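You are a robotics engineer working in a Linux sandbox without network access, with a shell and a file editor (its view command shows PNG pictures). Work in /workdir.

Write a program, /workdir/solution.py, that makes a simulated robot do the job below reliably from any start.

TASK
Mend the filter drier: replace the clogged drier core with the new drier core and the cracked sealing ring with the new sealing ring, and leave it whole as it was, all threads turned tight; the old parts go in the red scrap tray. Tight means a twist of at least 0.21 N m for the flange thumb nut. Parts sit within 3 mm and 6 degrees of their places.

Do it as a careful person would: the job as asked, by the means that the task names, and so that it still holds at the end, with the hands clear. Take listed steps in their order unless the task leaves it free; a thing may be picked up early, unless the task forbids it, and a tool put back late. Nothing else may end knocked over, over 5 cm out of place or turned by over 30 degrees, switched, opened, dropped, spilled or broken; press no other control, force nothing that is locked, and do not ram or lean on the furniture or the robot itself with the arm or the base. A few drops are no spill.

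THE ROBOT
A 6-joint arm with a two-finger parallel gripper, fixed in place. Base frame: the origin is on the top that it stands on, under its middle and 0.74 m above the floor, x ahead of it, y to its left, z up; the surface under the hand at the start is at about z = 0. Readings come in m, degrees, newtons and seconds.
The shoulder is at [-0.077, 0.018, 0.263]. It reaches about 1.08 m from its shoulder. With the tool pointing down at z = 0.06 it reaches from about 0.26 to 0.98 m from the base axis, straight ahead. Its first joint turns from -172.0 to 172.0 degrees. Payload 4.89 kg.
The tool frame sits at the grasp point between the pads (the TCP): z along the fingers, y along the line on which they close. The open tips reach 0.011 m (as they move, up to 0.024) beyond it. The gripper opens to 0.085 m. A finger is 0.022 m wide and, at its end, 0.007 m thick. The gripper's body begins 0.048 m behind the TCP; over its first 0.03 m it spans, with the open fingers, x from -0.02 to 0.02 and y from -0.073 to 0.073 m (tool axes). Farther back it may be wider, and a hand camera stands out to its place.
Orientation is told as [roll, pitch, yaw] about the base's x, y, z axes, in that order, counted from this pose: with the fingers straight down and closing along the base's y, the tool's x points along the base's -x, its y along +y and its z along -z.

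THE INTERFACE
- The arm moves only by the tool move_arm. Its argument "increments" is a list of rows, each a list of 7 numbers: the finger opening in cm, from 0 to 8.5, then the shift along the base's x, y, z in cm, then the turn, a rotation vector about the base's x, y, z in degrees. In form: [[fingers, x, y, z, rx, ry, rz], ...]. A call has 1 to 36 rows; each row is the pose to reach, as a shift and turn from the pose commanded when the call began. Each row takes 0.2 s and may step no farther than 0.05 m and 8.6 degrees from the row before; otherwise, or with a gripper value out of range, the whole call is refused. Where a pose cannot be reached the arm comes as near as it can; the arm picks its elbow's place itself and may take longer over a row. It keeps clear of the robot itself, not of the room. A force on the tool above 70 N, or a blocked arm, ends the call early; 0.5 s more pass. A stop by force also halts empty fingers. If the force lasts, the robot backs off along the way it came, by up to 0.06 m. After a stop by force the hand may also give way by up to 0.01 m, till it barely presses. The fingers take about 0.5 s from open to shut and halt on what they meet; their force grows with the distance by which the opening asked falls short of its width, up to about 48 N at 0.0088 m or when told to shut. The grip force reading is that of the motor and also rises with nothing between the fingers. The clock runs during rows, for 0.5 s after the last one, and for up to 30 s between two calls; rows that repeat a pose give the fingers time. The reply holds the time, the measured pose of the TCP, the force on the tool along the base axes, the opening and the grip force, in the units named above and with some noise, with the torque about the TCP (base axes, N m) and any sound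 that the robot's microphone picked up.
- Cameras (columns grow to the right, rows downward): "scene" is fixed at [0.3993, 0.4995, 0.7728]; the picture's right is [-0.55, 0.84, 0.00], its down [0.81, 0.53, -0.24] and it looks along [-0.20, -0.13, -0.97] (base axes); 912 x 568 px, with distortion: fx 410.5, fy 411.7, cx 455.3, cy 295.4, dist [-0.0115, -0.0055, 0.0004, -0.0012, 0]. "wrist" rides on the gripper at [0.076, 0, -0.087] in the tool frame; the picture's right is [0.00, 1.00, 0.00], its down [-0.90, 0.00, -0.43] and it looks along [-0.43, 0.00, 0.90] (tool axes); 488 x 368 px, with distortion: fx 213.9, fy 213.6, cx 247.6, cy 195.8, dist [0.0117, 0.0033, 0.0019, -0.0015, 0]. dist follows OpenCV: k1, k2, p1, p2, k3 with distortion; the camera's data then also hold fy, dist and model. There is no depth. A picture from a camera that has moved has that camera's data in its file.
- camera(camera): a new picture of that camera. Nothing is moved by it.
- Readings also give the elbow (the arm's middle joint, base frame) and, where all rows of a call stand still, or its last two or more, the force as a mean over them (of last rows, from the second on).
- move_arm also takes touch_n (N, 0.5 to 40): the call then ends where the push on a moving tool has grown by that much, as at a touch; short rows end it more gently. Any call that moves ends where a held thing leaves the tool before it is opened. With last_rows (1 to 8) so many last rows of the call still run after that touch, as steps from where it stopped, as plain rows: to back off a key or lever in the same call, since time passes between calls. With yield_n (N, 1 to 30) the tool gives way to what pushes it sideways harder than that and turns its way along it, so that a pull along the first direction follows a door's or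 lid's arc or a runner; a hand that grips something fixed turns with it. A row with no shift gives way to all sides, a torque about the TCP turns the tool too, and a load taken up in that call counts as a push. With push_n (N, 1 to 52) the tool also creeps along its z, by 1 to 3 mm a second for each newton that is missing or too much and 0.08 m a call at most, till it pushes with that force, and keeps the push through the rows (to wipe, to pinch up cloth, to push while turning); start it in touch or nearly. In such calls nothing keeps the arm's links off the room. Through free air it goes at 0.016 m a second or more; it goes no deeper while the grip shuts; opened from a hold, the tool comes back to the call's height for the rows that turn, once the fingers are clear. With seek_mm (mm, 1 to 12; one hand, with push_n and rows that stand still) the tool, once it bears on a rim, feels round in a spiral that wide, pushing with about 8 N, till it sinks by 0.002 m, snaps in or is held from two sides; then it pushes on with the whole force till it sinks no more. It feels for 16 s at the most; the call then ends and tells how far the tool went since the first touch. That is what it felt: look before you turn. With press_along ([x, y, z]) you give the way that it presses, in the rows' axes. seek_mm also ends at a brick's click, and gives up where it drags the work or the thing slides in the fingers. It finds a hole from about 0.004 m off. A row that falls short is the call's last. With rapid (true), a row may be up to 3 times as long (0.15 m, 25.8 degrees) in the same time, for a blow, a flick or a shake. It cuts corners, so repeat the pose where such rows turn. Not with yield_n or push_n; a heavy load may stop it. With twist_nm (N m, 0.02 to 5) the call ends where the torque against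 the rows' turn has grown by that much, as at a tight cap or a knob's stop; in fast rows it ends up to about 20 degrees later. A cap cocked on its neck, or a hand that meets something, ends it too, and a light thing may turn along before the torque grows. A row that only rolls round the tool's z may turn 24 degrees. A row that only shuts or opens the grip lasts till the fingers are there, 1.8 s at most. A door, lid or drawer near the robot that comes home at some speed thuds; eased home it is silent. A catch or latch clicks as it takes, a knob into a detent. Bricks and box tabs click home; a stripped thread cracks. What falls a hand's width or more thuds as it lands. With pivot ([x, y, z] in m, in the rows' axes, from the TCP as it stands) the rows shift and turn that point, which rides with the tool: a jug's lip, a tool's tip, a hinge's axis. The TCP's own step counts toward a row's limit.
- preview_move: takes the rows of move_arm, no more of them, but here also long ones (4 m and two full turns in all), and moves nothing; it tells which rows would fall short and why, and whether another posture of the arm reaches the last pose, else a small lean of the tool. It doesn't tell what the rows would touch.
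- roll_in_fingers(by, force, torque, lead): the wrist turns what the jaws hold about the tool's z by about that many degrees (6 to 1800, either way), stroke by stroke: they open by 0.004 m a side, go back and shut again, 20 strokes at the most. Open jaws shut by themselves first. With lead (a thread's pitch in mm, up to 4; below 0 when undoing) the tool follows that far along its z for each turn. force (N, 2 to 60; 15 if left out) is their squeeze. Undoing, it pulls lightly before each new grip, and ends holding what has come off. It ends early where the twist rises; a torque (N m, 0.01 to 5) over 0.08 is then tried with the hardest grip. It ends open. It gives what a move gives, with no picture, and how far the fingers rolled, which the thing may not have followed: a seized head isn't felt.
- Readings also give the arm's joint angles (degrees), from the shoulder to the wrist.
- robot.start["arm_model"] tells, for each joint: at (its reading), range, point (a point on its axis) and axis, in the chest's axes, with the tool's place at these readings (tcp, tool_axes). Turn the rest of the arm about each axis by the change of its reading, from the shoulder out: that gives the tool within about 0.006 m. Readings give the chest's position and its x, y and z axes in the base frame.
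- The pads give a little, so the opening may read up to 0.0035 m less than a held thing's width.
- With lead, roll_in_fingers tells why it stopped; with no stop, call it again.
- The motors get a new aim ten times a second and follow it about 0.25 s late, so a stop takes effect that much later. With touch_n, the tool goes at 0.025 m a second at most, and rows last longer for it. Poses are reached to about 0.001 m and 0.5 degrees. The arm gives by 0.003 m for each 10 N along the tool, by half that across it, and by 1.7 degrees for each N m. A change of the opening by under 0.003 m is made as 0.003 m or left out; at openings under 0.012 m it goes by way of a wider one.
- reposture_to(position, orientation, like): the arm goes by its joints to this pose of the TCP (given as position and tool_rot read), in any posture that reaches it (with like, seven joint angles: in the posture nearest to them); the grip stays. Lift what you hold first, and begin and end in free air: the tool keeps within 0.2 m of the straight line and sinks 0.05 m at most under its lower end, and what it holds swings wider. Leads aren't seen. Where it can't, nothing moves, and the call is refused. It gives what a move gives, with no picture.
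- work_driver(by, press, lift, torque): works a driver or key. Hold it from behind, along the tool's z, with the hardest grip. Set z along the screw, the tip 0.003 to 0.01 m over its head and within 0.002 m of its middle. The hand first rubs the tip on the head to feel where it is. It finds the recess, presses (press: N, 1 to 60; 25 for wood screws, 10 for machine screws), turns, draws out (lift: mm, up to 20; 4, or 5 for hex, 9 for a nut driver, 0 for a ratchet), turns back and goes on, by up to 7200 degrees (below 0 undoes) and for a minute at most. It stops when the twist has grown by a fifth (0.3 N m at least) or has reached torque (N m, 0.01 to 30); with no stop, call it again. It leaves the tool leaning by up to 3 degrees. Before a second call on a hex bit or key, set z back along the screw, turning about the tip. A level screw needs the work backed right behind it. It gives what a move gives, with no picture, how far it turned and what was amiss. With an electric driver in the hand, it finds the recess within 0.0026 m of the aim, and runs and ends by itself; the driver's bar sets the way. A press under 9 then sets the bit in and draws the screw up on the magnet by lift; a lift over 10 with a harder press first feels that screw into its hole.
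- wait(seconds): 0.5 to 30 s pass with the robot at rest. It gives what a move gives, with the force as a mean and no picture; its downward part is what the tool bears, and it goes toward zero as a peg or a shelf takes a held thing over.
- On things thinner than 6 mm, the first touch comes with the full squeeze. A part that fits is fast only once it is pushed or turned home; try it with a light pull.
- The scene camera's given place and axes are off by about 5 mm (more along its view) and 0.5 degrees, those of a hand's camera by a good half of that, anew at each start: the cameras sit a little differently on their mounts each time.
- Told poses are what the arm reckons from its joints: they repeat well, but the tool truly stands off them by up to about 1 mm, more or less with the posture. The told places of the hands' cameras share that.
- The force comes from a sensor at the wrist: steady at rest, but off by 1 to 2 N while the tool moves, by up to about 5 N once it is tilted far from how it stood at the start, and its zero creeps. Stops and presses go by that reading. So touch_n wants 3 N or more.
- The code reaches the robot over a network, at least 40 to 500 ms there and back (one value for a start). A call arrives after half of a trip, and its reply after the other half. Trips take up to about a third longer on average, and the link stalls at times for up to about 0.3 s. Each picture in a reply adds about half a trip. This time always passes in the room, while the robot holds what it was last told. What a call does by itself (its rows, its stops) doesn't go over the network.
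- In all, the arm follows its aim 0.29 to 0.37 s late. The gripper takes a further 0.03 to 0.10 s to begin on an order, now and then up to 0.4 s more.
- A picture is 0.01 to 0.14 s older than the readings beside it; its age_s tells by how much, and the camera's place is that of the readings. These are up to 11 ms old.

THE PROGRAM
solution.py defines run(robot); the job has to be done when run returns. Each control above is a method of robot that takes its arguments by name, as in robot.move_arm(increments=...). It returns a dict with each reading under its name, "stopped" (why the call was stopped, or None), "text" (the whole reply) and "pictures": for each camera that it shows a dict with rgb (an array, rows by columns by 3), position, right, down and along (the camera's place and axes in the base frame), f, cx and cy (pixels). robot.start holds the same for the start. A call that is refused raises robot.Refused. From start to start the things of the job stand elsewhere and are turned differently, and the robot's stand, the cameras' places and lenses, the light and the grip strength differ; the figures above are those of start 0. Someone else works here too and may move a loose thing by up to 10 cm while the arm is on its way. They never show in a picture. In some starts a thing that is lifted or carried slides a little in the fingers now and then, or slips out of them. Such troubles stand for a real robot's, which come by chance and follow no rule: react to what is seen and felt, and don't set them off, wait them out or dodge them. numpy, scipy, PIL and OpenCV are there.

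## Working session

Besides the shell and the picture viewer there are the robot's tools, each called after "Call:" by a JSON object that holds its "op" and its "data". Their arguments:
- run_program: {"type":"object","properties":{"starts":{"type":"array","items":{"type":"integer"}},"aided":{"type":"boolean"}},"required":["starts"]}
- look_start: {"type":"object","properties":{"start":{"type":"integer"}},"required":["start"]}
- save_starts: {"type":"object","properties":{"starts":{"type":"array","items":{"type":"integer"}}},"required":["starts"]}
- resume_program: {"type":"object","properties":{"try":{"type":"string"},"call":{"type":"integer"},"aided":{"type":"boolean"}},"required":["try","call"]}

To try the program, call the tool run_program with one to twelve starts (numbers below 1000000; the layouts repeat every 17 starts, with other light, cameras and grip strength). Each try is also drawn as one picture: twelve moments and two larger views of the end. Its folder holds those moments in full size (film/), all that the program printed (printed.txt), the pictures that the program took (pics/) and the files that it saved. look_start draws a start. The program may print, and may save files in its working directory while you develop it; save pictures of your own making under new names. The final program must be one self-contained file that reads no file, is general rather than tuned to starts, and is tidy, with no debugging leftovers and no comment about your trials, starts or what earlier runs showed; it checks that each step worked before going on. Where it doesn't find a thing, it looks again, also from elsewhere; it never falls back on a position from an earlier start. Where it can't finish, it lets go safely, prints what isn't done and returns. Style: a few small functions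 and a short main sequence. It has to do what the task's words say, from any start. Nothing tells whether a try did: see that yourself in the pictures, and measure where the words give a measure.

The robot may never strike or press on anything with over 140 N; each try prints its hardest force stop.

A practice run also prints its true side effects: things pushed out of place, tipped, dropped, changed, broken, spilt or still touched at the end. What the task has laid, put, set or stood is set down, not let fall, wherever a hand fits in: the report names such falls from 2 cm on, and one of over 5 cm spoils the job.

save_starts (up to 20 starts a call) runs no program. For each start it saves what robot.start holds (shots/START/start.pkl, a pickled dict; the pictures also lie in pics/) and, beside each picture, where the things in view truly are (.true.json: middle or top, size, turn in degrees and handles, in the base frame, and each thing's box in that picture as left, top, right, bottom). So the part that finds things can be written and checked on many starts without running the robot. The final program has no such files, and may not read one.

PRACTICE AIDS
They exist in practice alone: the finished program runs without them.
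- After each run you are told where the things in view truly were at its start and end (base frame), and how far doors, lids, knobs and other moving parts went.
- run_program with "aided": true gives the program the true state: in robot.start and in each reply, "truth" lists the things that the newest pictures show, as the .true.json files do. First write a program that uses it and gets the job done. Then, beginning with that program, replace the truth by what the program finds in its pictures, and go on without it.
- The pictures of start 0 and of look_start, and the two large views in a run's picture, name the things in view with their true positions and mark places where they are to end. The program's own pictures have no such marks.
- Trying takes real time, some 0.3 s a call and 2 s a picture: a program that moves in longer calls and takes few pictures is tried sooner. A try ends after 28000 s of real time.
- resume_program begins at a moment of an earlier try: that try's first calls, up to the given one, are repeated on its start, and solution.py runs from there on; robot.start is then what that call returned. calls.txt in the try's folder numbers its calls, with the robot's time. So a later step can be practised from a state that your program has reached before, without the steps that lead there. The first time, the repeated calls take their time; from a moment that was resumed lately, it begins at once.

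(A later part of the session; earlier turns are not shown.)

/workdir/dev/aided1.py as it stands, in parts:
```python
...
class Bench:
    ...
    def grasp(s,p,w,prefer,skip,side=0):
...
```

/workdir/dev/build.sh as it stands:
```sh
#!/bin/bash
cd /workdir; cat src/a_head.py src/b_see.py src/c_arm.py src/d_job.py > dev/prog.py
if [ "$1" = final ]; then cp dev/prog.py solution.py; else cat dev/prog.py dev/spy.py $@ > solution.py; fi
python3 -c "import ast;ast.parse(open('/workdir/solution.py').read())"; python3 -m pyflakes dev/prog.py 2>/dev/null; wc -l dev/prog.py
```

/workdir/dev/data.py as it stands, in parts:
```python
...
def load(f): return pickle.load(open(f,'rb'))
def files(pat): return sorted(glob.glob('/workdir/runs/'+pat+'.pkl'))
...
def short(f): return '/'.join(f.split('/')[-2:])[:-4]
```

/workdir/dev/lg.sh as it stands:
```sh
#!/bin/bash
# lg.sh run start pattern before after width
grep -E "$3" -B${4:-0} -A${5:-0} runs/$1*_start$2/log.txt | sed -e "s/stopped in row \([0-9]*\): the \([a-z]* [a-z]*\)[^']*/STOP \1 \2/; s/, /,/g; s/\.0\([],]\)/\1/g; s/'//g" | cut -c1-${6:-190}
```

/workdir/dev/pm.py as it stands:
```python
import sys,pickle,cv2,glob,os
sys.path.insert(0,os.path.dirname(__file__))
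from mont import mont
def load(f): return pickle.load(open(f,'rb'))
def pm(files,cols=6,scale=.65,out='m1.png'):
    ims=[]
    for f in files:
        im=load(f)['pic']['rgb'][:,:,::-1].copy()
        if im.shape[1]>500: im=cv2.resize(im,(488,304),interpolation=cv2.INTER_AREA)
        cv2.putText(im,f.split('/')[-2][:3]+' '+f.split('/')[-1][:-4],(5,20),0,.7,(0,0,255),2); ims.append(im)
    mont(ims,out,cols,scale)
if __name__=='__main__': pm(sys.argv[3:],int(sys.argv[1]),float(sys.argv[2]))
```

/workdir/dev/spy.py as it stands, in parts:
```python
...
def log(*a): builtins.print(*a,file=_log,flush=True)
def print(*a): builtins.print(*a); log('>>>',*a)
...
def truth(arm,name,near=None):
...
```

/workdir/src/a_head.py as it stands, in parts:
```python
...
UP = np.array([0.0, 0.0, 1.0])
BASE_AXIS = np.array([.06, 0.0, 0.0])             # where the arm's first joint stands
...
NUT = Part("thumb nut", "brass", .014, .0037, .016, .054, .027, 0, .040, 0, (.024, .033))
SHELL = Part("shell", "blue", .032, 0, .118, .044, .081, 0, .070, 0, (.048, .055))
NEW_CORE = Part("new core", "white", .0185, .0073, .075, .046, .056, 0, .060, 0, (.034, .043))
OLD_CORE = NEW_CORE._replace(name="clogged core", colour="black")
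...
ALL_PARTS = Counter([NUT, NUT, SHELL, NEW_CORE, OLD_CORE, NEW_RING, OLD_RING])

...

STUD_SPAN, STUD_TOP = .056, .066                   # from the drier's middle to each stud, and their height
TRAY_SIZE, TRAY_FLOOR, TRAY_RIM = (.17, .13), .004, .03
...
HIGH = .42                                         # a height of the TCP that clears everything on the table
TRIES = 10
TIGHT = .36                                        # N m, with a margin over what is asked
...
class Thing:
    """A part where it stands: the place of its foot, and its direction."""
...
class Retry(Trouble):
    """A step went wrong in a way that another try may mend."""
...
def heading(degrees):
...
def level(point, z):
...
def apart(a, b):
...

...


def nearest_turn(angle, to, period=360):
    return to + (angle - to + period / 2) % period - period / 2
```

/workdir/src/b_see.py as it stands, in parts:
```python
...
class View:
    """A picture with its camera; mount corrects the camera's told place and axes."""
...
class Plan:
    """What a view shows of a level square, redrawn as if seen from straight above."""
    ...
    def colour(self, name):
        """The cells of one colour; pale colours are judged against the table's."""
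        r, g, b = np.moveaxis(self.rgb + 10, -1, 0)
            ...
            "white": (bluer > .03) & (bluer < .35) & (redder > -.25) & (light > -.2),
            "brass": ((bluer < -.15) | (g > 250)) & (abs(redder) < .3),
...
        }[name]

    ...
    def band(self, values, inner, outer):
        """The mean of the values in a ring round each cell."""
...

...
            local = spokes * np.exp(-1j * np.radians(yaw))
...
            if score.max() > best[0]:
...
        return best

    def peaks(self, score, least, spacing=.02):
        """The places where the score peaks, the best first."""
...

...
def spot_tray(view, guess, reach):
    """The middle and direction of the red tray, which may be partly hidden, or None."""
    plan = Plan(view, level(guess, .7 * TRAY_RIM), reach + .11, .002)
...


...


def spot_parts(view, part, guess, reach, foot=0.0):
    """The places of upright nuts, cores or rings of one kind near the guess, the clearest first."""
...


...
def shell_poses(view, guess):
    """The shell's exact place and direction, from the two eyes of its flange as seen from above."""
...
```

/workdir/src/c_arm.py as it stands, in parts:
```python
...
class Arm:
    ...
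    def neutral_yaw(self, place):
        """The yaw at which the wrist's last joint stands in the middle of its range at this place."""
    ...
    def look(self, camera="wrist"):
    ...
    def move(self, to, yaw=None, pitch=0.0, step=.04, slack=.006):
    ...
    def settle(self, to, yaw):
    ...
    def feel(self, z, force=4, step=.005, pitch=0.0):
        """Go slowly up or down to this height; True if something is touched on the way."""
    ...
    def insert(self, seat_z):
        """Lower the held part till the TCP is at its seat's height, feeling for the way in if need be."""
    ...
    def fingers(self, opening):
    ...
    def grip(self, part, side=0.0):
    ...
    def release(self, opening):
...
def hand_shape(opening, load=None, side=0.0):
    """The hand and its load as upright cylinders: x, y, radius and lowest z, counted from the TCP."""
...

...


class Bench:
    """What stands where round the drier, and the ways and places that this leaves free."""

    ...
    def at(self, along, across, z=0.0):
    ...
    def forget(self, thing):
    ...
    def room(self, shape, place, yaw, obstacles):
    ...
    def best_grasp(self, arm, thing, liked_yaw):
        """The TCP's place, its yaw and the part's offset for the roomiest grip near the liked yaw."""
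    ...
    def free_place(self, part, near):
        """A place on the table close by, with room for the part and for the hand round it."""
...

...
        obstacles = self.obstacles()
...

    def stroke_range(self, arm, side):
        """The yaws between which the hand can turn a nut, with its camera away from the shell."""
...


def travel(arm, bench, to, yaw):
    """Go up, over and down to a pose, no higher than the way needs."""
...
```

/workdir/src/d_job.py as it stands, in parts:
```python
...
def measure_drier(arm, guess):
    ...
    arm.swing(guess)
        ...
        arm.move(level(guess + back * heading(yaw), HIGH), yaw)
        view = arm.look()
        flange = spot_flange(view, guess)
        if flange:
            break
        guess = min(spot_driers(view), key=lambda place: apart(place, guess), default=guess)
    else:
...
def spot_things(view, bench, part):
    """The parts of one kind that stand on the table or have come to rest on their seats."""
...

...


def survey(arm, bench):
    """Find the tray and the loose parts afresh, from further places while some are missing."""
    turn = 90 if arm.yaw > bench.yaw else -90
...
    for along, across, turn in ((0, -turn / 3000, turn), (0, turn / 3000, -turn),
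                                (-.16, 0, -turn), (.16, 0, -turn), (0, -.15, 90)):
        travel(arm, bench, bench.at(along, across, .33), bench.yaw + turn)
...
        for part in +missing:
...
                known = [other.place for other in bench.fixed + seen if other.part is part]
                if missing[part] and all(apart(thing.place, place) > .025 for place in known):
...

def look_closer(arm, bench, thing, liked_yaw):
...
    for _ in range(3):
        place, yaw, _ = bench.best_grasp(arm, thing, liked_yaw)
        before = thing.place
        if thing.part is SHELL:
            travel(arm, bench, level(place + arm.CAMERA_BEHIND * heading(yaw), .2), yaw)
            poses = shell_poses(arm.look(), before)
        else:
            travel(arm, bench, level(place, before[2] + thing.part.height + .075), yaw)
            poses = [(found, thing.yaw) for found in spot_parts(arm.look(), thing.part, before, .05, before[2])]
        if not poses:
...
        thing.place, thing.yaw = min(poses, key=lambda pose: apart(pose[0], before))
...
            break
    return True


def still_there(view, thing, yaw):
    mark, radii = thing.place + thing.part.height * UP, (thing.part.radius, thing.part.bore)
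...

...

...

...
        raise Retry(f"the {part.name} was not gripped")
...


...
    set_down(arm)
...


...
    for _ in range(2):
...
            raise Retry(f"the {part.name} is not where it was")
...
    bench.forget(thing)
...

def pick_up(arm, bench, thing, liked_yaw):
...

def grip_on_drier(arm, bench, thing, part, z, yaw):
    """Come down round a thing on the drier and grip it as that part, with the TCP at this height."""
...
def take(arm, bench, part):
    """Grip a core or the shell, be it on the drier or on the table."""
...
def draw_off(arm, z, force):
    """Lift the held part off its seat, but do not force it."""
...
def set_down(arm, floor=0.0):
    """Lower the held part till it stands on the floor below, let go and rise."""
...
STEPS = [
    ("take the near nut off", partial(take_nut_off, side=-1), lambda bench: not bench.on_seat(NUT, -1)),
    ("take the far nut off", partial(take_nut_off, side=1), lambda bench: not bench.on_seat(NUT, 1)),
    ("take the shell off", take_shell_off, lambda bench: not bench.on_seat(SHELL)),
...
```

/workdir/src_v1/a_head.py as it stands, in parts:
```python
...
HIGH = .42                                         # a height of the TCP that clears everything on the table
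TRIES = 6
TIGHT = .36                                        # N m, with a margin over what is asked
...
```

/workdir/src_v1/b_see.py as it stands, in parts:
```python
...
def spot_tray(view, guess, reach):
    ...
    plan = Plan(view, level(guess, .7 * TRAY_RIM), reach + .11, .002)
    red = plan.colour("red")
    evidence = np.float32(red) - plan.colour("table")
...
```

View /workdir/m1.png

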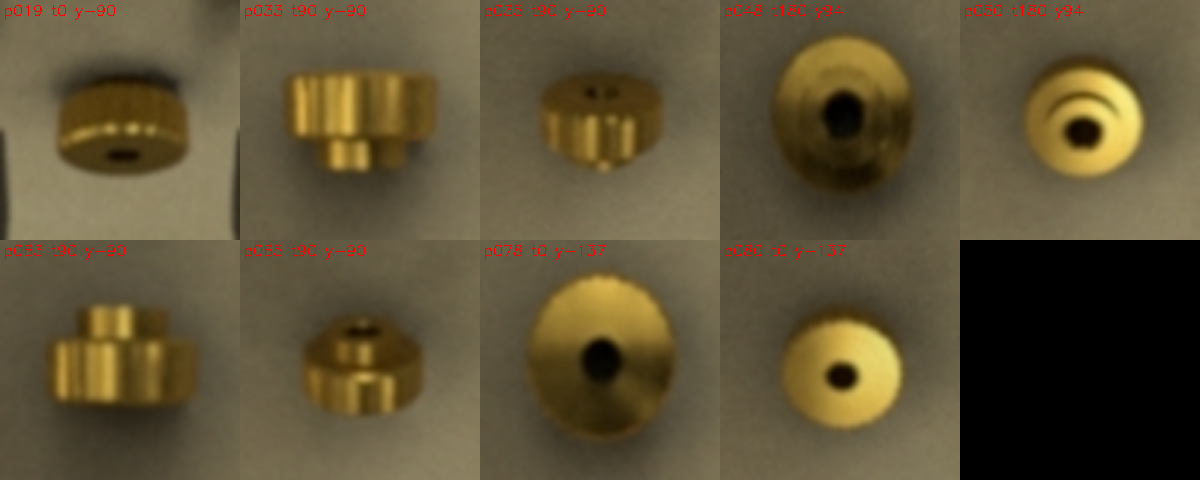

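```bash
cd /workdir && python3 - <<'E'
def sub(path, old, new):
    s=open(path).read(); assert s.count(old)==1,(path,old,s.count(old)); open(path,'w').write(s.replace(old,new))
a='src/a_head.py'
sub(a,'''STUD_SPAN, STUD_TOP =''','''# Each part as it looks lying on its side: boxes (from, to, half width) along its axis, from its foot.
OUTLINES = {NUT: [(0, .005, .0085), (.005, .016, .014)], SHELL: [(0, .006, .066), (0, .108, .0255)],
            NEW_CORE: [(0, .075, .0185)], OLD_CORE: [(0, .075, .0185)]}
PAD = .016                                         # from the TCP to where the pads hold a lying part

STUD_SPAN, STUD_TOP =''')
sub(a,'TRIES = 6','TRIES = 10')
sub(a,'''def nearest_turn(''','''def leaning(yaw, pitch):
    """The direction from the fingers to the wrist."""
    return np.sin(np.radians(pitch)) * heading(yaw) + np.cos(np.radians(pitch)) * UP


def nearest_turn(''')
b='src/b_see.py'
sub(b,'''            "brass": ((bluer < -.15) | (g > 250)) & (abs(redder) < .3),
''','''            "brass": ((bluer < -.15) | (g > 250)) & (abs(redder) < .3),
            "speckled": self.band(abs(light - self.band(light, 0, .005)), 0, .004) > .035,
''')
sub(b,'''    def peaks(self''','''    def outline(self, boxes, inside, round_it, step):
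        """The best fit of a shape made of boxes to what should be in it and round it: score, place and direction."""
        spokes, best = self.spokes(1.2 * np.abs(boxes).max() + .01), (-1, None, 0)
        for yaw in range(0, 360, step):
            local = spokes * np.exp(-1j * np.radians(yaw))
            gap = np.min([np.maximum.reduce([start - local.real, local.real - end, abs(local.imag) - half])
                          for start, end, half in boxes], 0)
            score = sum(cv2.filter2D(np.float32(values), -1, area / area.sum(), borderType=cv2.BORDER_CONSTANT)
                        for values, area in ((inside, gap < 0), (round_it, (gap > 0) & (gap < .008))))
            if score.max() > best[0]:
                top = self.points.reshape(-1, 3)[score.argmax()]
                near = (score > score.max() - .005) & (np.linalg.norm(self.points - top, axis=-1) < .02)
                best = score.max(), level(self.points[near].mean(0), 0), yaw
        return best

    def peaks(self''')
s=open(b).read()
i=s.index('    red = plan.colour("red")'); j=s.index('def spot_parts')
s=s[:i]+'''    box = -TRAY_SIZE[0] / 2, TRAY_SIZE[0] / 2, TRAY_SIZE[1] / 2
    score, *pose = plan.outline([box], 1.0 * plan.colour("red") - plan.colour("table"), 0 * plan.shown, 3)
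    return pose if score > .25 else None


def spot_lying(view, part, guess, reach, allowed):
    """Where to grip a part that lies on its side, and the direction from its foot to its top; or None."""
    plan = Plan(view, level(guess, part.radius), reach + part.height, .001 if part is NUT else .002)
    inside = plan.colour("speckled" if part is NEW_CORE else part.colour)
    boxes = np.array(OUTLINES[part]) - (part.grip - PAD) * np.array([1, 1, 0])
    score, *pose = plan.outline(boxes, inside & allowed(plan.points), plan.colour("table") & ~inside, 10)
    return pose if score > 1.2 else None


'''+s[j:]
open(b,'w').write(s)
c='src/c_arm.py'
sub(c,'''class Bench:''','''def on_its_side(part):
    """The part as the hand has to reckon with it while it lies."""
    return part._replace(name="lying " + part.name, radius=np.hypot(part.grip - PAD, np.max(OUTLINES[part], 0)[2]),
                         height=2 * part.radius, grip=part.radius + PAD, opening=part.opening + .012)


class Bench:''')
sub(c,'''    def stroke_range(''','''    def turning_place(self, arm):
        """A place with room for the hand and the wrist to lean far forward and back."""
        sweep = np.array([(-.09, 0, .085, 0), (0, 0, .085, 0), (.07, 0, .085, 0), (.17, 0, .07, .09),
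                          (-.16, 0, .07, .09), (-.24, 0, .07, .09), (-.24, -.12, .07, .09)])
        obstacles = self.obstacles()
        places = [self.at(a, b) for a in np.linspace(-.2, .2, 21) for b in np.linspace(-.27, .17, 23)]
        return max((place for place in places if .48 < apart(place, BASE_AXIS) < .68),
                   key=lambda place: self.room(sweep, place, arm.neutral_yaw(place), obstacles))

    def stroke_range(''')
d='src/d_job.py'
sub(d,'''def survey(arm, bench):''','''def spot_fallen(view, bench, part):
    """The part of this kind that lies on its side on the table, if one is seen."""
    pose = part in OUTLINES and spot_lying(view, part, bench.middle, .45, bench.on_table)
    return [Thing(part, *pose)] if pose else []


def survey(arm, bench):''')
sub(d,'''    missing, tray, seen = ALL_PARTS - Counter(thing.part for thing in bench.fixed), None, []
''','''    missing, tray, seen, views = ALL_PARTS - Counter(thing.part for thing in bench.fixed), None, [], []
''')
sub(d,'''        view = arm.look()
        tray = tray or spot_tray(view, bench.middle, .4)
        for part in +missing:
            for thing in spot_things(view, bench, part):
''','''        views.append(arm.look())
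        tray = tray or spot_tray(views[-1], bench.middle, .4)
        for part in +missing:
            things = spot_things(views[-1], bench, part)
            if len(views) > 2:
                things += [thing for view in views for thing in spot_fallen(view, bench, part)]
            for thing in things:
''')
s=open(d).read()
i=s.index('def look_closer'); j=s.index('def still_there')
s=s[:i]+'''def look_closer(arm, bench, thing, liked_yaw):
    """Hover over a loose thing and measure it; False if it does not stand there."""
    for _ in range(3):
        place, yaw, _ = bench.best_grasp(arm, thing, liked_yaw)
        before = thing.place
        if thing.part is SHELL:
            travel(arm, bench, level(place + arm.CAMERA_BEHIND * heading(yaw), .2), yaw)
            poses = shell_poses(arm.look(), before)
        else:
            travel(arm, bench, level(place, before[2] + thing.part.height + .075), yaw)
            poses = [(found, thing.yaw) for found in spot_parts(arm.look(), thing.part, before, .05, before[2])]
        if not poses:
            return False
        thing.place, thing.yaw = min(poses, key=lambda pose: apart(pose[0], before))
        if apart(thing.place, before) < .008:
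            break
    return True


'''+s[j:]
sub_from=s.index('def pick_up'); sub_to=s.index('def grip_on_drier')
s=s[:sub_from]+'''def quarter_turn(arm, part, place):
    """Grip a lying part with the hand leaning forward, lean back to stand it up, and let go."""
    yaw, hold = arm.neutral_yaw(place), part.grip - PAD

    def tcp(z, pitch):
        return level(place, z) + PAD * leaning(yaw, pitch)

    arm.move(tcp(part.radius + .06, 0), yaw)
    arm.move(tcp(part.radius + .06, 50), yaw, 50)
    arm.feel(tcp(part.radius, 50)[2], pitch=50)
    if not arm.grip(part):
        raise Retry(f"the {part.name} was not gripped")
    for pitch in (50, 0, -35):
        arm.move(tcp(np.hypot(hold, part.radius) + .008, pitch), yaw, pitch)
    arm.feel(tcp(hold - .004, -35)[2], 3, .003, -35)
    arm.release(part.opening + .008)
    arm.move(arm.position + (part.height - hold + .03) * UP, yaw, -35)
    arm.move(arm.position, yaw)


def turn_upright(arm, bench, part, turned, quarters):
    """Lay the held part out where there is room, and turn it over by so many quarters."""
    place = bench.turning_place(arm)
    travel(arm, bench, level(place, arm.load.grip + .018), arm.neutral_yaw(place) + np.clip(turned, -168, 168))
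    set_down(arm)
    for quarter in range(quarters):
        quarter_turn(arm, part, place + .008 * quarter * heading(arm.neutral_yaw(place)))
    raise Retry(f"the {part.name} had to be stood up")


def stand_up(arm, bench, thing):
    """Look straight down on a thing that does not stand where it was seen; if it lies there, stand it up."""
    part, lying = thing.part, on_its_side(thing.part)
    for _ in range(2):
        travel(arm, bench, level(thing.place + arm.CAMERA_BEHIND * heading(arm.yaw), .07 + part.height), arm.yaw)
        pose = spot_lying(arm.look(), part, thing.place, .05, bench.on_table)
        if not pose:
            raise Retry(f"the {part.name} is not where it was")
        thing.place, thing.yaw = pose
    bench.forget(thing)
    neutral, shape, place = arm.neutral_yaw(thing.place), hand_shape(lying.opening), thing.place + lying.grip * UP
    grasps = [(neutral + np.clip(nearest_turn(thing.yaw + turned - neutral, 0), -168, 168), turned) for turned in (0, 180)]
    yaw, turned = max(grasps, key=lambda grasp: min(bench.room(shape, place, grasp[0], bench.obstacles()), .01))
    arm.fingers(lying.opening)
    travel(arm, bench, level(place, lying.height + .04), yaw)
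    if arm.feel(place[2]) or not arm.grip(lying):
        raise Retry(f"the {lying.name} was not gripped")
    turn_upright(arm, bench, part, turned, 1)


def nut_is_upside_down(arm):
    """Pinch the nut's top: the narrow hub gives it away."""
    arm.feel(.0365)
    arm.fingers(0)
    narrow = .012 < arm.state["width"] < .022
    arm.fingers(NUT.opening)
    return narrow


def pick_up(arm, bench, thing, liked_yaw):
    """Measure a loose thing from close by and grip it; one that has fallen over is stood up first."""
    part = thing.part
    arm.fingers(part.opening)
    if not look_closer(arm, bench, thing, liked_yaw):
        if part not in OUTLINES:
            raise Retry(f"the {part.name} is not where it was")
        stand_up(arm, bench, thing)
    place, yaw, side = bench.best_grasp(arm, thing, liked_yaw)
    above = level(place, thing.place[2] + part.height + .04)
    travel(arm, bench, above, yaw)
    arm.settle(above, yaw)
    if not still_there(arm.look(), thing, yaw):
        raise Retry(f"the {part.name} has moved")
    upside_down = part is NUT and nut_is_upside_down(arm)
    if arm.feel(place[2]) or not arm.grip(part, side):
        raise Retry(f"the {part.name} was not gripped")
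    bench.forget(thing)
    if upside_down:
        turn_upright(arm, bench, part, 0, 2)


'''+s[sub_to:]
open(d,'w').write(s)
E
cat > dev/p2.py <<'E'
def topple(arm,bench,part,rng):
    obs=bench.obstacles()
    for k in range(4000):
        p=bench.at(rng.uniform(-.15,.25),rng.uniform(-.24,.14)); yaw=arm.neutral_yaw(p)+rng.uniform(-160,160)
        c=p-(.04 if part is not NUT else 0)*heading(yaw)*-1
        if .42<apart(p,BASE_AXIS)<.72 and (np.linalg.norm(obs[:,:2]-c[:2],axis=1)-obs[:,2]).min()>{NUT:.05,SHELL:.11}.get(part,.075)-k*1e-5: break
    travel(arm,bench,level(p,part.grip+.03),yaw)
    arm.move(level(p,part.grip+.03),yaw,42)
    arm.feel(.02,3,.004,42)
    arm.release(.085); arm.move(arm.position+.1*UP,yaw,42); arm.move(level(arm.position,.2),yaw)
    bench.loose.append(Thing(on_its_side(part),c,yaw))
def sabotage(arm,bench):
    rng=np.random.default_rng(int(abs(arm.mount[0])*1e7))
    nuts=[t for t in bench.loose if t.part is NUT]
    for n,t in enumerate(nuts):
        pick_up(arm,bench,t,arm.yaw)
        place=bench.turning_place(arm); travel(arm,bench,level(place,.045),arm.neutral_yaw(place)); set_down(arm)
        for q in range(n+1): quarter_turn(arm,NUT,place+.004*q*heading(arm.neutral_yaw(place)))
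        a=truth(arm,'flange thumb nut',place); log('  made',a)
        L=on_its_side(NUT) if n==0 else NUT
        arm.move(level(a['centre'],.06),arm.yaw); arm.feel(L.grip); arm.grip(L)
        p=bench.free_place(NUT,bench.at(rng.uniform(-.2,.2),rng.uniform(-.2,.15)))
        travel(arm,bench,level(p,.05),arm.neutral_yaw(p)+rng.uniform(-160,160)); set_down(arm); bench.loose.append(Thing(NUT,p,0))
    for part in (SHELL,NEW_CORE,OLD_CORE):
        take(arm,bench,part)
        if part is OLD_CORE: draw_off(arm,.134,38)
        topple(arm,bench,part,rng)
STEPS.insert([s[0] for s in STEPS].index('scrap the clogged core'),('sabotage',sabotage,lambda b:True))
E
dev/build.sh dev/p2.py; python3 - <<'E'
import sys,time; sys.path.insert(0,'/workdir/dev')
from prog import *; from data import *
for f in files('025_start[23][0279]*/p*_survey')[::9]+files('025_start*/p*_scrap')[::2]:
    d=load(f); v=View(d['pic'],d['mount']); c=cen(things(d,'scrap')[0]); t0=time.time()
    t=spot_tray(v,c+[.02,0,0],.4 if 'survey' in f else .12); print(short(f),t and (np.round((t[0]-c)[:2]*1000),t[1]),'%.1f'%(time.time()-t0))
E
```

```text
1042 dev/prog.py
025_start200/p018_survey (array([ 0., -4.]), 90) 2.2
025_start202/p091_survey (array([1., 0.]), 45) 2.0
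025_start202/p193_survey (array([-2., -5.]), 45) 2.0
025_start203/p107_survey (array([-1., -1.]), 90) 2.0
025_start22/p105_survey (array([0., 3.]), 90) 2.0
025_start39/p090_survey (array([0., 4.]), 90) 2.1
025_start11/p115_scrap (array([-1., -3.]), 135) 0.7
025_start12/p130_scrap (array([-0., -2.]), 90) 0.7
025_start202/p121_scrap (array([-2., -2.]), 42) 0.7
025_start203/p116_scrap (array([0., 1.]), 90) 0.6
025_start22/p114_scrap (array([-1., -3.]), 90) 0.7
025_start37/p119_scrap (array([-2., -0.]), 135) 0.7
025_start42/p114_scrap (array([-1., -2.]), 90) 0.7
```

```bash
cd /workdir && sed -i 's/reach + .11, .002)/reach + .11, .003)/; s/0 \* plan.shown, 3)/0 * plan.shown, 5)/' src/b_see.py && dev/build.sh dev/p2.py
```

```text
1042 dev/prog.py
```

Call:
{"op": "run_program", "data": {"starts": [1,11,32,40,201,203,204,37], "aided": true}}

```text
start 1: the program ran to its end; ended at 1153 s after 432 calls; force stops 0; side effects: none; picture: runs/028_start1/film.png
truly, at the start (base frame, m): new drier core middle [0.113, 0.394, 0.038], turned 25.0 degrees; new sealing ring middle [0.175, 0.665, 0.004], turned 100.0 degrees; drier shell middle [0.22, 0.54, 0.103], turned 90.0 degrees; flange thumb nut middle [0.22, 0.484, 0.058], turned 90.0 degrees; flange thumb nut middle [0.22, 0.596, 0.058], turned 90.0 degrees; scrap top [0.22, 0.8, 0.004], turned 90.0 degrees; drier leaflet middle [-0.144, 0.54, 0.243], turned 90.0 degrees
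truly, at the end (base frame, m): 
Trying again: the clogged core is not where it was.
Trying again: the clogged core is not where it was.
Trying again: the clogged core is not where it was.
Trying again: the clogged core is not where it was.
Trying again: the clogged core is not where it was.
Trying again: the clogged core is not where it was.
Trying again: the clogged core is not where it was.
Trying again: the clogged core is not where it was.
Trying again: the clogged core is not where it was.
Trying again: the clogged core is not where it was.
Not done (it went wrong at every try): scrap the clogged core, scrap the cracked ring, fit the new ring, fit the new core, fit the shell, tighten the far nut, tighten the near nut.

start 11: the program ran to its end; ended at 692 s after 262 calls; force stops 0; side effects: none; picture: runs/028_start11/film.png
truly, at the start (base frame, m): new drier core middle [0.449, 0.035, 0.038], turned -163.0 degrees; new sealing ring middle [0.517, -0.395, 0.004], turned 1.0 degrees; drier shell middle [0.615, -0.219, 0.103], turned -45.0 degrees; flange thumb nut middle [0.576, -0.179, 0.058], turned -45.0 degrees; flange thumb nut middle [0.655, -0.259, 0.058], turned -45.0 degrees; cracked sealing ring middle [0.615, -0.219, 0.04], turned -45.0 degrees; scrap top [0.799, -0.403, 0.004], turned -45.0 degrees; drier leaflet middle [0.872, 0.038, 0.243], turned -45.0 degrees
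truly, at the end (base frame, m): new drier core middle [0.554, -0.091, 0.019], turned -151.0 degrees; new sealing ring middle [0.517, -0.395, 0.004], turned 1.0 degrees; drier shell middle [0.456, -0.292, 0.059], turned -159.0 degrees; flange thumb nut middle [0.446, -0.19, 0.008], turned -113.0 degrees; flange thumb nut middle [0.614, -0.432, 0.014], turned -119.0 degrees; clogged drier core middle [0.735, -0.144, 0.019], turned 12.0 degrees; cracked sealing ring middle [0.615, -0.219, 0.04], turned -45.0 degrees; scrap top [0.799, -0.403, 0.004], turned -45.0 degrees; red scrap tray middle [0.799, -0.403, 0.015], turned -45.0 degrees; drier leaflet middle [0.872, 0.038, 0.243], turned -45.0 degrees
Not done (the hand did not get to [ 0.94  -0.278  0.145]): scrap the clogged core, scrap the cracked ring, fit the new ring, fit the new core, fit the shell, tighten the far nut, tighten the near nut.

start 32: the program ran to its end; ended at 1274 s after 446 calls; force stops 0; side effects: none; picture: runs/028_start32/film.png
truly, at the start (base frame, m): new drier core middle [0.354, 0.277, 0.038], turned 43.0 degrees; new sealing ring middle [0.269, 0.319, 0.004], turned 20.0 degrees; drier shell middle [0.502, 0.332, 0.103], turned 45.0 degrees; flange thumb nut middle [0.462, 0.293, 0.058], turned 45.0 degrees; flange thumb nut middle [0.542, 0.372, 0.058], turned 45.0 degrees; scrap top [0.686, 0.516, 0.004], turned 45.0 degrees; drier leaflet middle [0.245, 0.59, 0.243], turned 45.0 degrees
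truly, at the end (base frame, m): drier shell middle [0.501, 0.331, 0.103], turned 45.0 degrees; flange thumb nut middle [0.462, 0.293, 0.058], turned -137.0 degrees; flange thumb nut middle [0.542, 0.372, 0.058], turned 118.0 degrees; clogged drier core middle [0.714, 0.543, 0.042], turned 45.0 degrees; cracked sealing ring middle [0.659, 0.488, 0.008], turned 45.0 degrees; scrap top [0.686, 0.516, 0.004], turned 45.0 degrees; drier leaflet middle [0.245, 0.59, 0.243], turned 45.0 degrees; red scrap tray middle [0.686, 0.516, 0.015], turned 45.0 degrees
Trying again: the thumb nut was not gripped.
Trying again: the nut does not go onto its stud.
Trying again: the thumb nut had to be stood up.
Done: the drier is mended and the old parts are in the scrap tray.

start 40: the program ran to its end; ended at 442 s after 125 calls; force stops 0; side effects: fd nut0 is still touched; picture: runs/028_start40/film.png
truly, at the start (base frame, m): new drier core middle [0.167, -0.403, 0.038], turned 62.0 degrees; new sealing ring middle [0.359, -0.432, 0.004], turned -55.0 degrees; drier shell middle [0.28, -0.59, 0.103], turned -90.0 degrees; flange thumb nut middle [0.28, -0.534, 0.058], turned -90.0 degrees; flange thumb nut middle [0.28, -0.646, 0.058], turned -90.0 degrees; scrap top [0.28, -0.85, 0.004], turned -90.0 degrees
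truly, at the end (base frame, m): new drier core middle [0.167, -0.403, 0.038], turned 62.0 degrees; new sealing ring middle [0.359, -0.432, 0.004], turned -55.0 degrees; drier shell middle [0.1, -0.591, 0.059], turned -90.0 degrees; flange thumb nut middle [0.021, -0.487, 0.094], turned -146.0 degrees; flange thumb nut middle [0.34, -0.721, 0.008], turned -108.0 degrees; clogged drier core middle [0.28, -0.59, 0.084], turned -90.0 degrees; cracked sealing ring middle [0.28, -0.59, 0.04], turned -90.0 degrees; scrap top [0.28, -0.85, 0.004], turned -90.0 degrees
Not done (the hand did not get to [ 0.01  -0.491  0.045]): sabotage, scrap the clogged core, scrap the cracked ring, fit the new ring, fit the new core, fit the shell, tighten the far nut, tighten the near nut.
Not clear of the work: the hand did not get to [ 0.06  -0.49   0.045].

start 201: the program ran to its end; ended at 477 s after 170 calls; force stops 0; side effects: none; picture: runs/028_start201/film.png
truly, at the start (base frame, m): new drier core middle [0.266, 0.396, 0.038], turned 37.0 degrees; new sealing ring middle [0.169, 0.33, 0.004], turned -84.0 degrees; drier shell middle [0.17, 0.49, 0.103], turned 90.0 degrees; flange thumb nut middle [0.17, 0.434, 0.058], turned 90.0 degrees; flange thumb nut middle [0.17, 0.546, 0.058], turned 90.0 degrees; scrap top [0.17, 0.75, 0.004], turned 90.0 degrees; drier leaflet middle [-0.181, 0.488, 0.243], turned 90.0 degrees
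truly, at the end (base frame, m): new drier core middle [0.266, 0.396, 0.038], turned 37.0 degrees; new sealing ring middle [0.169, 0.33, 0.004], turned -84.0 degrees; drier shell middle [0.349, 0.531, 0.059], turned 90.0 degrees; flange thumb nut middle [0.101, 0.395, 0.008], turned -123.0 degrees; flange thumb nut middle [0.059, 0.49, 0.014], turned -140.0 degrees; clogged drier core middle [0.17, 0.49, 0.084], turned 90.0 degrees; cracked sealing ring middle [0.17, 0.49, 0.04], turned 90.0 degrees; scrap top [0.17, 0.75, 0.004], turned 90.0 degrees; drier leaflet middle [-0.181, 0.488, 0.243], turned 90.0 degrees
Trying again: the thumb nut was not gripped.
Not done (the hand did not get to [0.17 0.33 0.33]): sabotage, scrap the clogged core, scrap the cracked ring, fit the new ring, fit the new core, fit the shell, tighten the far nut, tighten the near nut.

start 203: the program ran to its end; ended at 432 s after 127 calls; force stops 0; side effects: none; picture: runs/028_start203/film.png
truly, at the start (base frame, m): new drier core middle [0.333, -0.414, 0.038], turned -4.0 degrees; new sealing ring middle [0.412, -0.725, 0.004], turned 127.0 degrees; drier shell middle [0.28, -0.59, 0.103], turned -90.0 degrees; flange thumb nut middle [0.28, -0.534, 0.058], turned -90.0 degrees; flange thumb nut middle [0.28, -0.646, 0.058], turned -90.0 degrees; scrap top [0.28, -0.85, 0.004], turned -90.0 degrees; drier leaflet middle [0.644, -0.59, 0.243], turned -90.0 degrees
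truly, at the end (base frame, m): new drier core middle [0.333, -0.414, 0.038], turned -4.0 degrees; new sealing ring middle [0.412, -0.725, 0.004], turned 127.0 degrees; drier shell middle [0.1, -0.59, 0.059], turned -90.0 degrees; flange thumb nut middle [0.059, -0.491, 0.008], turned -139.0 degrees; flange thumb nut middle [0.22, -0.721, 0.008], turned 18.0 degrees; clogged drier core middle [0.28, -0.59, 0.084], turned -90.0 degrees; cracked sealing ring middle [0.28, -0.59, 0.04], turned -90.0 degrees; scrap top [0.28, -0.85, 0.004], turned -90.0 degrees
Not done (the hand did not get to [ 0.01  -0.49   0.045]): sabotage, scrap the clogged core, scrap the cracked ring, fit the new ring, fit the new core, fit the shell, tighten the far nut, tighten the near nut.

start 204: the program ran to its end; ended at 508 s after 186 calls; force stops 0; side effects: none; picture: runs/028_start204/film.png
truly, at the start (base frame, m): new drier core middle [0.262, 0.361, 0.038], turned 111.0 degrees; new sealing ring middle [0.019, 0.611, 0.004], turned 176.0 degrees; drier shell middle [0.17, 0.59, 0.103], turned 90.0 degrees; flange thumb nut middle [0.17, 0.534, 0.058], turned 90.0 degrees; flange thumb nut middle [0.17, 0.646, 0.058], turned 90.0 degrees; scrap top [0.17, 0.85, 0.004], turned 90.0 degrees; drier leaflet middle [-0.194, 0.59, 0.243], turned 90.0 degrees
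truly, at the end (base frame, m): 
CRASH Traceback (most recent call last):
  File "solution.py", line 1089, in run
    try: _run(Spy(robot))
         ~~~~^^^^^^^^^^^^
  File "solution.py", line 1033, in run
    carry_out(arm, bench, *steps[0][1:])
    ~~~~~~~~~^^^^^^^^^^^^^^^^^^^^^^^^^^^
  File "solution.py", line 1086, in carry_out
    log('=== step',name,'call',arm.robot.n); return _carry(arm,bench,step,*d)
                                                    ~~~~~~^^^^^^^^^^^^^^^^^^^
  File "solution.py", line 1017, in carry_out
    action(arm, bench)
    ~~~~~~^^^^^^^^^^^^
  File "solution.py", line 1115, in sabotage
    arm.move(level(a['centre'],.06),arm.yaw); arm.feel(L.grip); arm.grip(L)
                   ~^^^^^^^^^^
TypeError: 'NoneType' object is not subscriptable

start 37: the program ran to its end; ended at 1041 s after 421 calls; force stops 0; side effects: none; picture: runs/028_start37/film.png
truly, at the start (base frame, m): new drier core middle [0.524, 0.031, 0.038], turned 130.0 degrees; new sealing ring middle [0.391, -0.194, 0.004], turned -51.0 degrees; drier shell middle [0.615, -0.219, 0.103], turned -45.0 degrees; flange thumb nut middle [0.576, -0.18, 0.058], turned -45.0 degrees; flange thumb nut middle [0.655, -0.259, 0.058], turned -45.0 degrees; scrap top [0.799, -0.403, 0.004], turned -45.0 degrees
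truly, at the end (base frame, m): new drier core middle [0.611, -0.057, 0.019], turned -86.0 degrees; new sealing ring middle [0.391, -0.194, 0.004], turned -51.0 degrees; drier shell middle [0.551, -0.432, 0.029], turned -149.0 degrees; flange thumb nut middle [0.813, -0.235, 0.008], turned -99.0 degrees; flange thumb nut middle [0.75, -0.269, 0.014], turned 123.0 degrees; clogged drier core middle [0.613, -0.371, 0.019], turned -175.0 degrees; cracked sealing ring middle [0.615, -0.219, 0.04], turned -45.0 degrees; scrap top [0.799, -0.403, 0.004], turned -45.0 degrees; drier leaflet middle [0.876, 0.043, 0.243], turned -44.0 degrees
Trying again: the clogged core is not where it was.
Trying again: the clogged core is not where it was.
Trying again: the clogged core is not where it was.
Trying again: the clogged core is not where it was.
Trying again: the clogged core is not where it was.
Trying again: the clogged core is not where it was.
Trying again: the clogged core is not where it was.
Trying again: the clogged core is not where it was.
Trying again: the clogged core is not where it was.
Trying again: the clogged core is not where it was.
Not done (it went wrong at every try): scrap the clogged core, scrap the cracked ring, fit the new ring, fit the new core, fit the shell, tighten the far nut, tighten the near nut.
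```

```bash
cd /workdir && dev/lg.sh 028 203 "Not done" 3 0 420 | head -3; dev/lg.sh 028 40 "Not done|Not clear" 2 0 420 | grep -v ">>>"; echo; dev/lg.sh 028 204 "CRASH" 22 0 200 | cut -d' ' -f1,2,4-; echo; dev/lg.sh 028 201 "Trying" 10 0 200 | cut -d' ' -f1,2,4-; grep -h -E "leant|hardest" runs/028*/log.txt | sed 's/.*\[.\(the.*\)/\1/' | cut -c1-100 | sort | uniq -c | sort -rn | head
```

```text
117 sabotage/pick_up/grip/fingers t417 [220.5,-460.1,26.9] 170 F [1,1,1] Tz 0.0 w30.0 f45 [(nut,[1,0,-19],0)] 
118 sabotage/travel/rise/move t418 [220.6,-460.1,44.7] 170 F [0,1,-1] Tz 0.0 w30.0 f45 [(nut,[1,0,-19],0)] 
119 sabotage/travel/move t421 [32.3,-487,45.2] -119 F [1,0,-1] Tz 0.0 w30.0 f45 [(nut,[0,0,-19],0)] [out of reach,approached as far as the arm can: row 10 (row 10: the arm would meet the rob]
123 sabotage/travel/move t440 [20.1,-487.3,114] -115 F [0,-1,-1] Tz 0.01 w29.6 f45 [(nut,[0,0,-19],0)] [out of reach,approached as far as the arm can: row 13 (row 13: the arm would meet the rob]
124 sabotage/travel/move t441 [20.4,-487.2,114] -115 F [0,-1,0] Tz 0.01 w29.6 f45 [(nut,[-1,0,-19],0)] [out of reach,approached as far as the arm can: row 1 (row 1: the arm would meet the robot]
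125 let_go/park/travel/move t442 [21.2,-487,112.8] -115 F [0,-1,-1] Tz 0.01 w29.6 f45 [(nut,[0,0,-19],0)] [out of reach,approached as far as the arm can: row 1 (row 1: the arm would meet the robot]

166 sabotage/quarter_turn/move [449.1,477.6,84.4] 39 F [0,0,-1] Tz 0.0 w40.0 f0  
167 sabotage/quarter_turn/feel [449.4,477.7,24.3] 38 F [0,0,-1] Tz 0.01 w40.0 f0 [(nut,[5,0,-20],0)] 
168 sabotage/quarter_turn/grip/fingers [449.5,477.8,24.4] 39 F [0,0,0] Tz 0.02 w27.6 f43 [(nut,[5,0,-20],0)] 
169 sabotage/quarter_turn/move [449.2,477.5,36.1] 39 F [0,0,-2] Tz 0.03 w27.6 f43 [(nut,[4,1,-20],0)] 
170 sabotage/quarter_turn/move [440.5,470.3,41.8] 39 F [0,0,-1] Tz 0.0 w27.6 f43 [(nut,[4,0,-20],50)] 
171 sabotage/quarter_turn/move [433,464.4,39.3] 39 F [-2,-1,-1] Tz -0.06 w27.6 f43 [(nut,[5,0,-20],85)] 
172 sabotage/quarter_turn/feel [433.2,464.4,28] 39 F [-2,0,0] Tz -0.07 w27.6 f43 [(nut,[4,0,-20],85)] [STOP 7 force on]
173 sabotage/quarter_turn/release/fingers [433.2,464.6,28.1] 39 F [-2,0,0] Tz -0.08 w48.0 f0 [(nut,[3,0,-19],90)] 
174 sabotage/quarter_turn/move [433,464.3,62.5] 38 F [-2,0,-1] Tz -0.1 w48.0 f0 [(nut,[-16,0,-48],90)] 
175 sabotage/quarter_turn/move [433.2,464.2,63] 39 F [0,0,-1] Tz 0.0 w48.0 f0 [(nut,[14,0,-49],90)] 
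176 sabotage/quarter_turn/move [443.5,472.4,90.5] 39 F [0,0,-1] Tz 0.0 w48.0 f0  
177 sabotage/quarter_turn/move [452.6,480.2,84.1] 39 F [0,0,-1] Tz -0.02 w48.0 f0  
178 sabotage/quarter_turn/feel [452.6,480.5,23.6] 39 F [1,0,-1] Tz 0.0 w48.0 f0 [(nut,[0,0,-15],90)] 
179 sabotage/quarter_turn/grip/fingers [452.6,480.5,23.7] 39 F [0,0,0] Tz 0.02 w27.6 f42 [(nut,[0,0,-15],90)] 
180 sabotage/quarter_turn/move [452.9,480.3,36.4] 38 F [1,0,-1] Tz -0.03 w27.6 f43 [(nut,[0,0,-15],90)] 
181 sabotage/quarter_turn/move [442.5,472.1,42] 39 F [0,0,-1] Tz 0.01 w27.6 f43 [(nut,[0,0,-15],140)] 
182 sabotage/quarter_turn/move [435.6,467.4,39.2] 39 F [-2,0,-1] Tz -0.11 w27.6 f43 [(nut,[1,0,-15],175)] 
183 sabotage/quarter_turn/feel [435.7,467.2,25.7] 39 F [-2,0,0] Tz -0.11 w27.6 f43 [(nut,[1,0,-15],175)] [STOP 7 force on]
184 sabotage/quarter_turn/release/fingers [435.7,467.2,25.7] 39 F [-2,0,0] Tz -0.1 w48.0 f0  
185 sabotage/quarter_turn/move [436.1,466.6,60.8] 39 F [-2,0,-1] Tz -0.11 w48.0 f0  
186 sabotage/quarter_turn/move [435.9,467.1,60.5] 39 F [0,0,0] Tz 0.0 w48.0 f0  
  None
>>> CRASH (most recent call last):

150 sabotage/pick_up/look_closer/travel/move [59.3,430.4,90.9] 150 F [0,0,0] Tz 0.02 w39.6 f0  
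151 SHOT
152 sabotage/pick_up/travel/move [59.4,430.5,72.6] -130 F [0,0,0] Tz 0.02 w39.6 f0  
153 sabotage/pick_up/travel/move [58.3,430.6,55.7] -130 F [0,0,0] Tz 0.02 w39.6 f0 [(nut,[-1,1,-48],0)] 
154 SHOT
155 sabotage/pick_up/nut_is_upside_down/feel [58.1,430.5,37.1] -130 F [-1,0,0] Tz 0.01 w39.6 f0 [(nut,[-2,1,-29],0)] 
156 sabotage/pick_up/nut_is_upside_down/fingers [58.1,430.5,37] -130 F [0,0,2] Tz 0.04 w0.0 f34 [(nut,[1,23,-29],0)] 
157 sabotage/pick_up/nut_is_upside_down/fingers [58.1,430.5,37] -130 F [0,0,0] Tz 0.03 w39.9 f0  
158 sabotage/pick_up/feel [57.9,430.8,26.6] -130 F [-1,1,0] Tz 0.04 w39.9 f0  
159 sabotage/pick_up/grip/fingers [57.8,430.8,26.5] -130 F [-1,0,0] Tz 0.03 w0.0 f33  
>>> Trying the thumb nut was not gripped.
```

```bash
cd /workdir && python3 dev/pm.py 3 1 $(ls runs/028_start203/p*survey.pkl | tail -2) $(ls runs/028_start37/p*survey.pkl | tail -3) $(ls runs/028_start37/p*stand_up.pkl | tail -1)
```

```text
(no output)
```

View /workdir/m1.png

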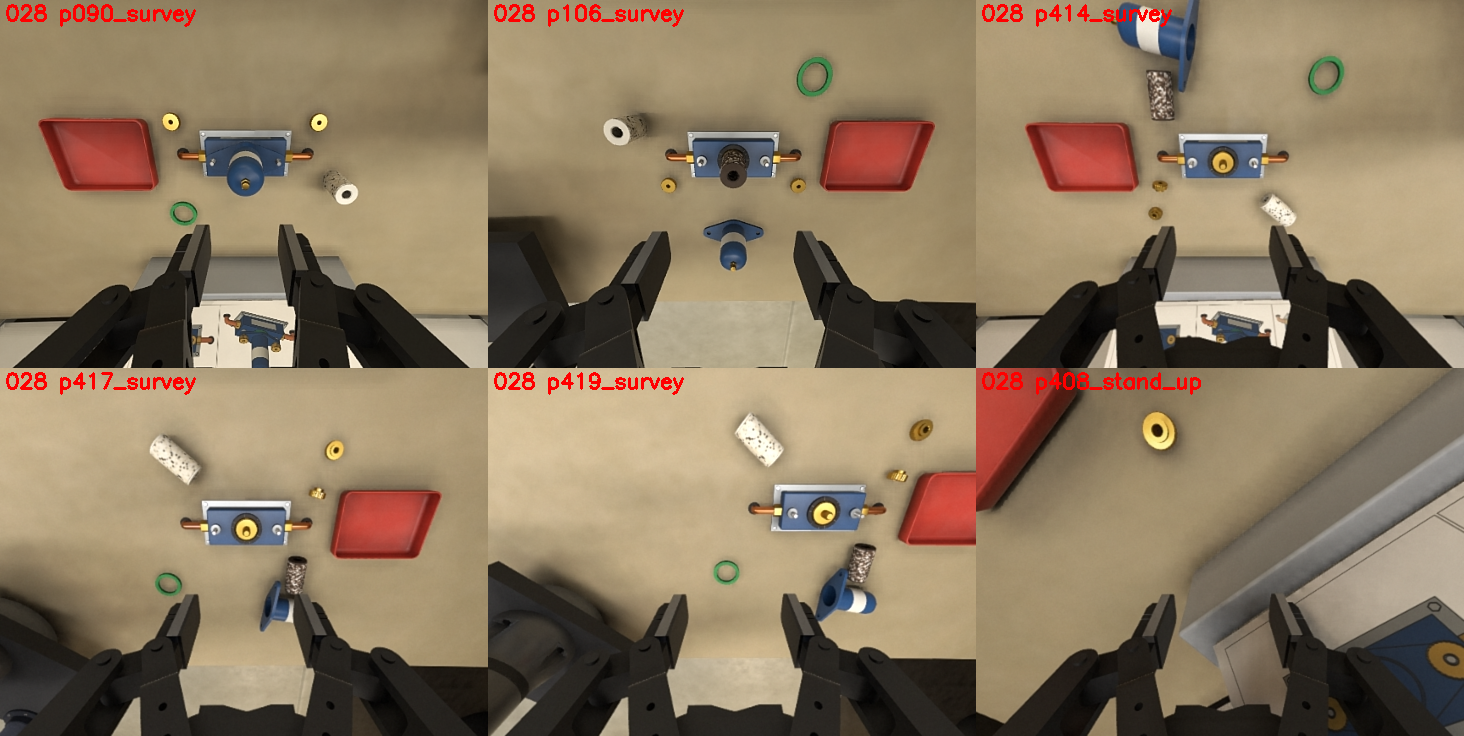

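```bash
cd /workdir && grep -A400 "=== step scrap the clogged" runs/028_start32/log.txt | grep -E "===|>>>|seen|upside_down|insert|stand_up/(grip|feel)|quarter_turn/release" | sed -e "s/stopped in row \([0-9]*\): the \([a-z]* [a-z]*\)[^']*/STOP \1 \2/; s/, /,/g; s/'//g" | cut -d' ' -f1,2,4- | cut -c1-200; grep made runs/028_start32/log.txt | cut -c1-150; ls runs/028_start204/film
```

```text
=== step the clogged core call 164
  seen [(thumb nut,[440,195,0],),(shell,[620,213,0],),(new core,[353,277,0],),(new ring,[268,318,0],),(thumb nut,[644,318,0],)] tray [684. 514.   0.] 45 missing []
=== step the cracked ring call 185
  seen [(thumb nut,[442,194,0],),(new core,[356,277,0],),(new ring,[277,317,0],),(shell,[620,213,0],),(thumb nut,[646,314,0],)] tray [685. 514.   0.] 45 missing []
=== step the new ring call 206
222 fit_ring/seen_home/move [502.6,331.8,110.3] 45 F [1,0,0] Tz 0.02 w14.1 f0  
223 fit_ring/seen_home/fingers [502.7,331.7,110.3] 45 F [1,0,0] Tz 0.02 w65.6 f0  
224 SHOT
  seen [(thumb nut,[440,195,0],),(shell,[620,213,0],),(new core,[353,277,0],),(thumb nut,[644,314,0],)] tray [684. 514.   0.] 45 missing []
=== step the new core call 232
244 fit_core/insert/feel [502.3,332.5,102.3] 45 F [0,0,1] Tz 0.02 w36.8 f46 [(core,[-1,0,-18],0)] [STOP 12 force on]
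246 fit_core/seen_home/move [502.3,332.2,187.0] 45 F [0,0,0] Tz 0.02 w60.5 f0  
247 fit_core/seen_home/fingers [502.2,332.3,186.9] 45 F [0,0,0] Tz 0.02 w65.3 f0  
248 SHOT
  seen [(thumb nut,[440,194,0],),(shell,[620,213,0],),(thumb nut,[644,315,0],)] tray [684. 514.   0.] 45 missing []
=== step the shell call 256
270 fit_shell/insert/feel [502.4,332.3,125.4] 45 F [0,0,-3] Tz 0.05 w51.2 f46 [(core,[0,0,-41],0),(shell,[1,0,-22],0)] [STOP 11 force on]
  seen [(thumb nut,[440,194,0],),(thumb nut,[644,314,0],)] tray [684. 514.   0.] 45 missing []
=== step the far nut call 279
287 fit_nut/pick_up/nut_is_upside_down/feel [645.3,317.4,36.8] -100 F [1,0,0] Tz 0.02 w40.3 f0 [(nut,[0,-1,-23],90)] 
288 fit_nut/pick_up/nut_is_upside_down/fingers [645.4,317.4,37.0] -100 F [1,0,1] Tz 0.01 w29.6 f46 [(nut,[0,-2,-23],90)] 
289 fit_nut/pick_up/nut_is_upside_down/fingers [645.4,317.4,36.9] -100 F [1,0,0] Tz 0.01 w40.3 f0 [(nut,[0,-2,-23],90)] 
296 fit_nut/insert/feel [541.4,371.3,93.2] -100 F [0,0,1] Tz 0.03 w29.6 f46 [(nut,[0,-1,-13],90)] [STOP 4 force on]
297 fit_nut/insert [541.2,370.4,93.3] -101 F [0,0,5] Tz 0.01 w29.6 f46 [(nut,[0,-1,-13],90)] [the tool went since the first touch: [-0.0001,-0.001,0.0]]
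>>> Trying the nut does not go onto its stud.
  seen [(thumb nut,[440,194,0],),(thumb nut,[636,364,0],)] tray [684. 514.   0.] 45 missing []
328 fit_nut/pick_up/stand_up/feel [637.6,364.3,30.4] -30 F [0,0,0] Tz 0.04 w52.5 f0 [(nut,[-4,1,-16],90)] 
329 fit_nut/pick_up/stand_up/grip/fingers [637.0,364.9,30.6] -30 F [0,0,1] Tz 0.02 w28.0 f46 [(nut,[-2,0,-17],91)] 
345 fit_nut/pick_up/stand_up/turn_upright/quarter_turn/release/fingers [544.2,2.3,25.9] -15 F [1,0,0] Tz -0.01 w48.0 f0 [(nut,[-4,0,-19],0)] 
>>> Trying the thumb nut had to be stood up.
  seen [(thumb nut,[440,195,0],),(thumb nut,[553,-1,0],)] tray [684. 514.   0.] 45 missing []
368 fit_nut/pick_up/nut_is_upside_down/feel [551.3,-0.8,36.7] -100 F [1,0,0] Tz 0.04 w40.0 f0 [(nut,[-1,0,-29],0)] 
369 fit_nut/pick_up/nut_is_upside_down/fingers [551.3,-0.7,36.9] -100 F [0,0,1] Tz 0.03 w27.5 f45 [(nut,[-1,1,-29],1)] 
370 fit_nut/pick_up/nut_is_upside_down/fingers [551.3,-0.7,36.9] -100 F [0,0,0] Tz 0.04 w40.0 f0 [(nut,[-1,1,-29],0)] 
377 fit_nut/insert/feel [541.5,371.6,91.3] -100 F [0,-1,0] Tz 0.03 w27.5 f46 [(nut,[-1,0,-19],0)] [STOP 5 force on]
378 fit_nut/insert [541.7,371.0,84.7] -100 F [1,-1,5] Tz 0.04 w27.5 f46 [(nut,[-1,0,-19],0)] [the tool went since the first touch: [0.0,-0.0001,0.0],stopped in row 4: it sank and bears again,or is hel
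  seen [(thumb nut,[440,194,0],)] tray [684. 514.   0.] 45 missing []
=== step the near nut call 403
411 fit_nut/pick_up/nut_is_upside_down/feel [441.4,195.3,35.9] 68 F [0,0,0] Tz 0.07 w40.0 f0 [(nut,[-1,1,-28],0)] 
412 fit_nut/pick_up/nut_is_upside_down/fingers [441.3,195.3,35.9] 68 F [0,0,1] Tz 0.06 w29.6 f46 [(nut,[0,0,-28],0)] 
413 fit_nut/pick_up/nut_is_upside_down/fingers [441.3,195.3,35.9] 68 F [0,-1,0] Tz 0.07 w40.3 f0 [(nut,[0,0,-28],0)] 
421 fit_nut/insert/feel [462.7,293.1,85.7] 68 F [-1,-1,0] Tz -0.02 w29.1 f46 [(nut,[0,1,-20],0)] [STOP 7 force on]
  seen [] tray [684. 514.   0.] 45 missing []
>>> Done: drier is mended and the old parts are in the scrap tray.
  made {'name': 'flange thumb nut', 'centre': [0.558, -0.001, 0.014], 'size': [0.028, 0.028, 0.016], 'yaw': -105.0, 'tilt': 90, 'foot_top_z': [-0.006,
00_0s.png
01_12s.png
02_43s.png
03_73s.png
04_104s.png
05_145s.png
06_175s.png
07_230s.png
08_291s.png
09_351s.png
10_435s.png
11_508s.png
```

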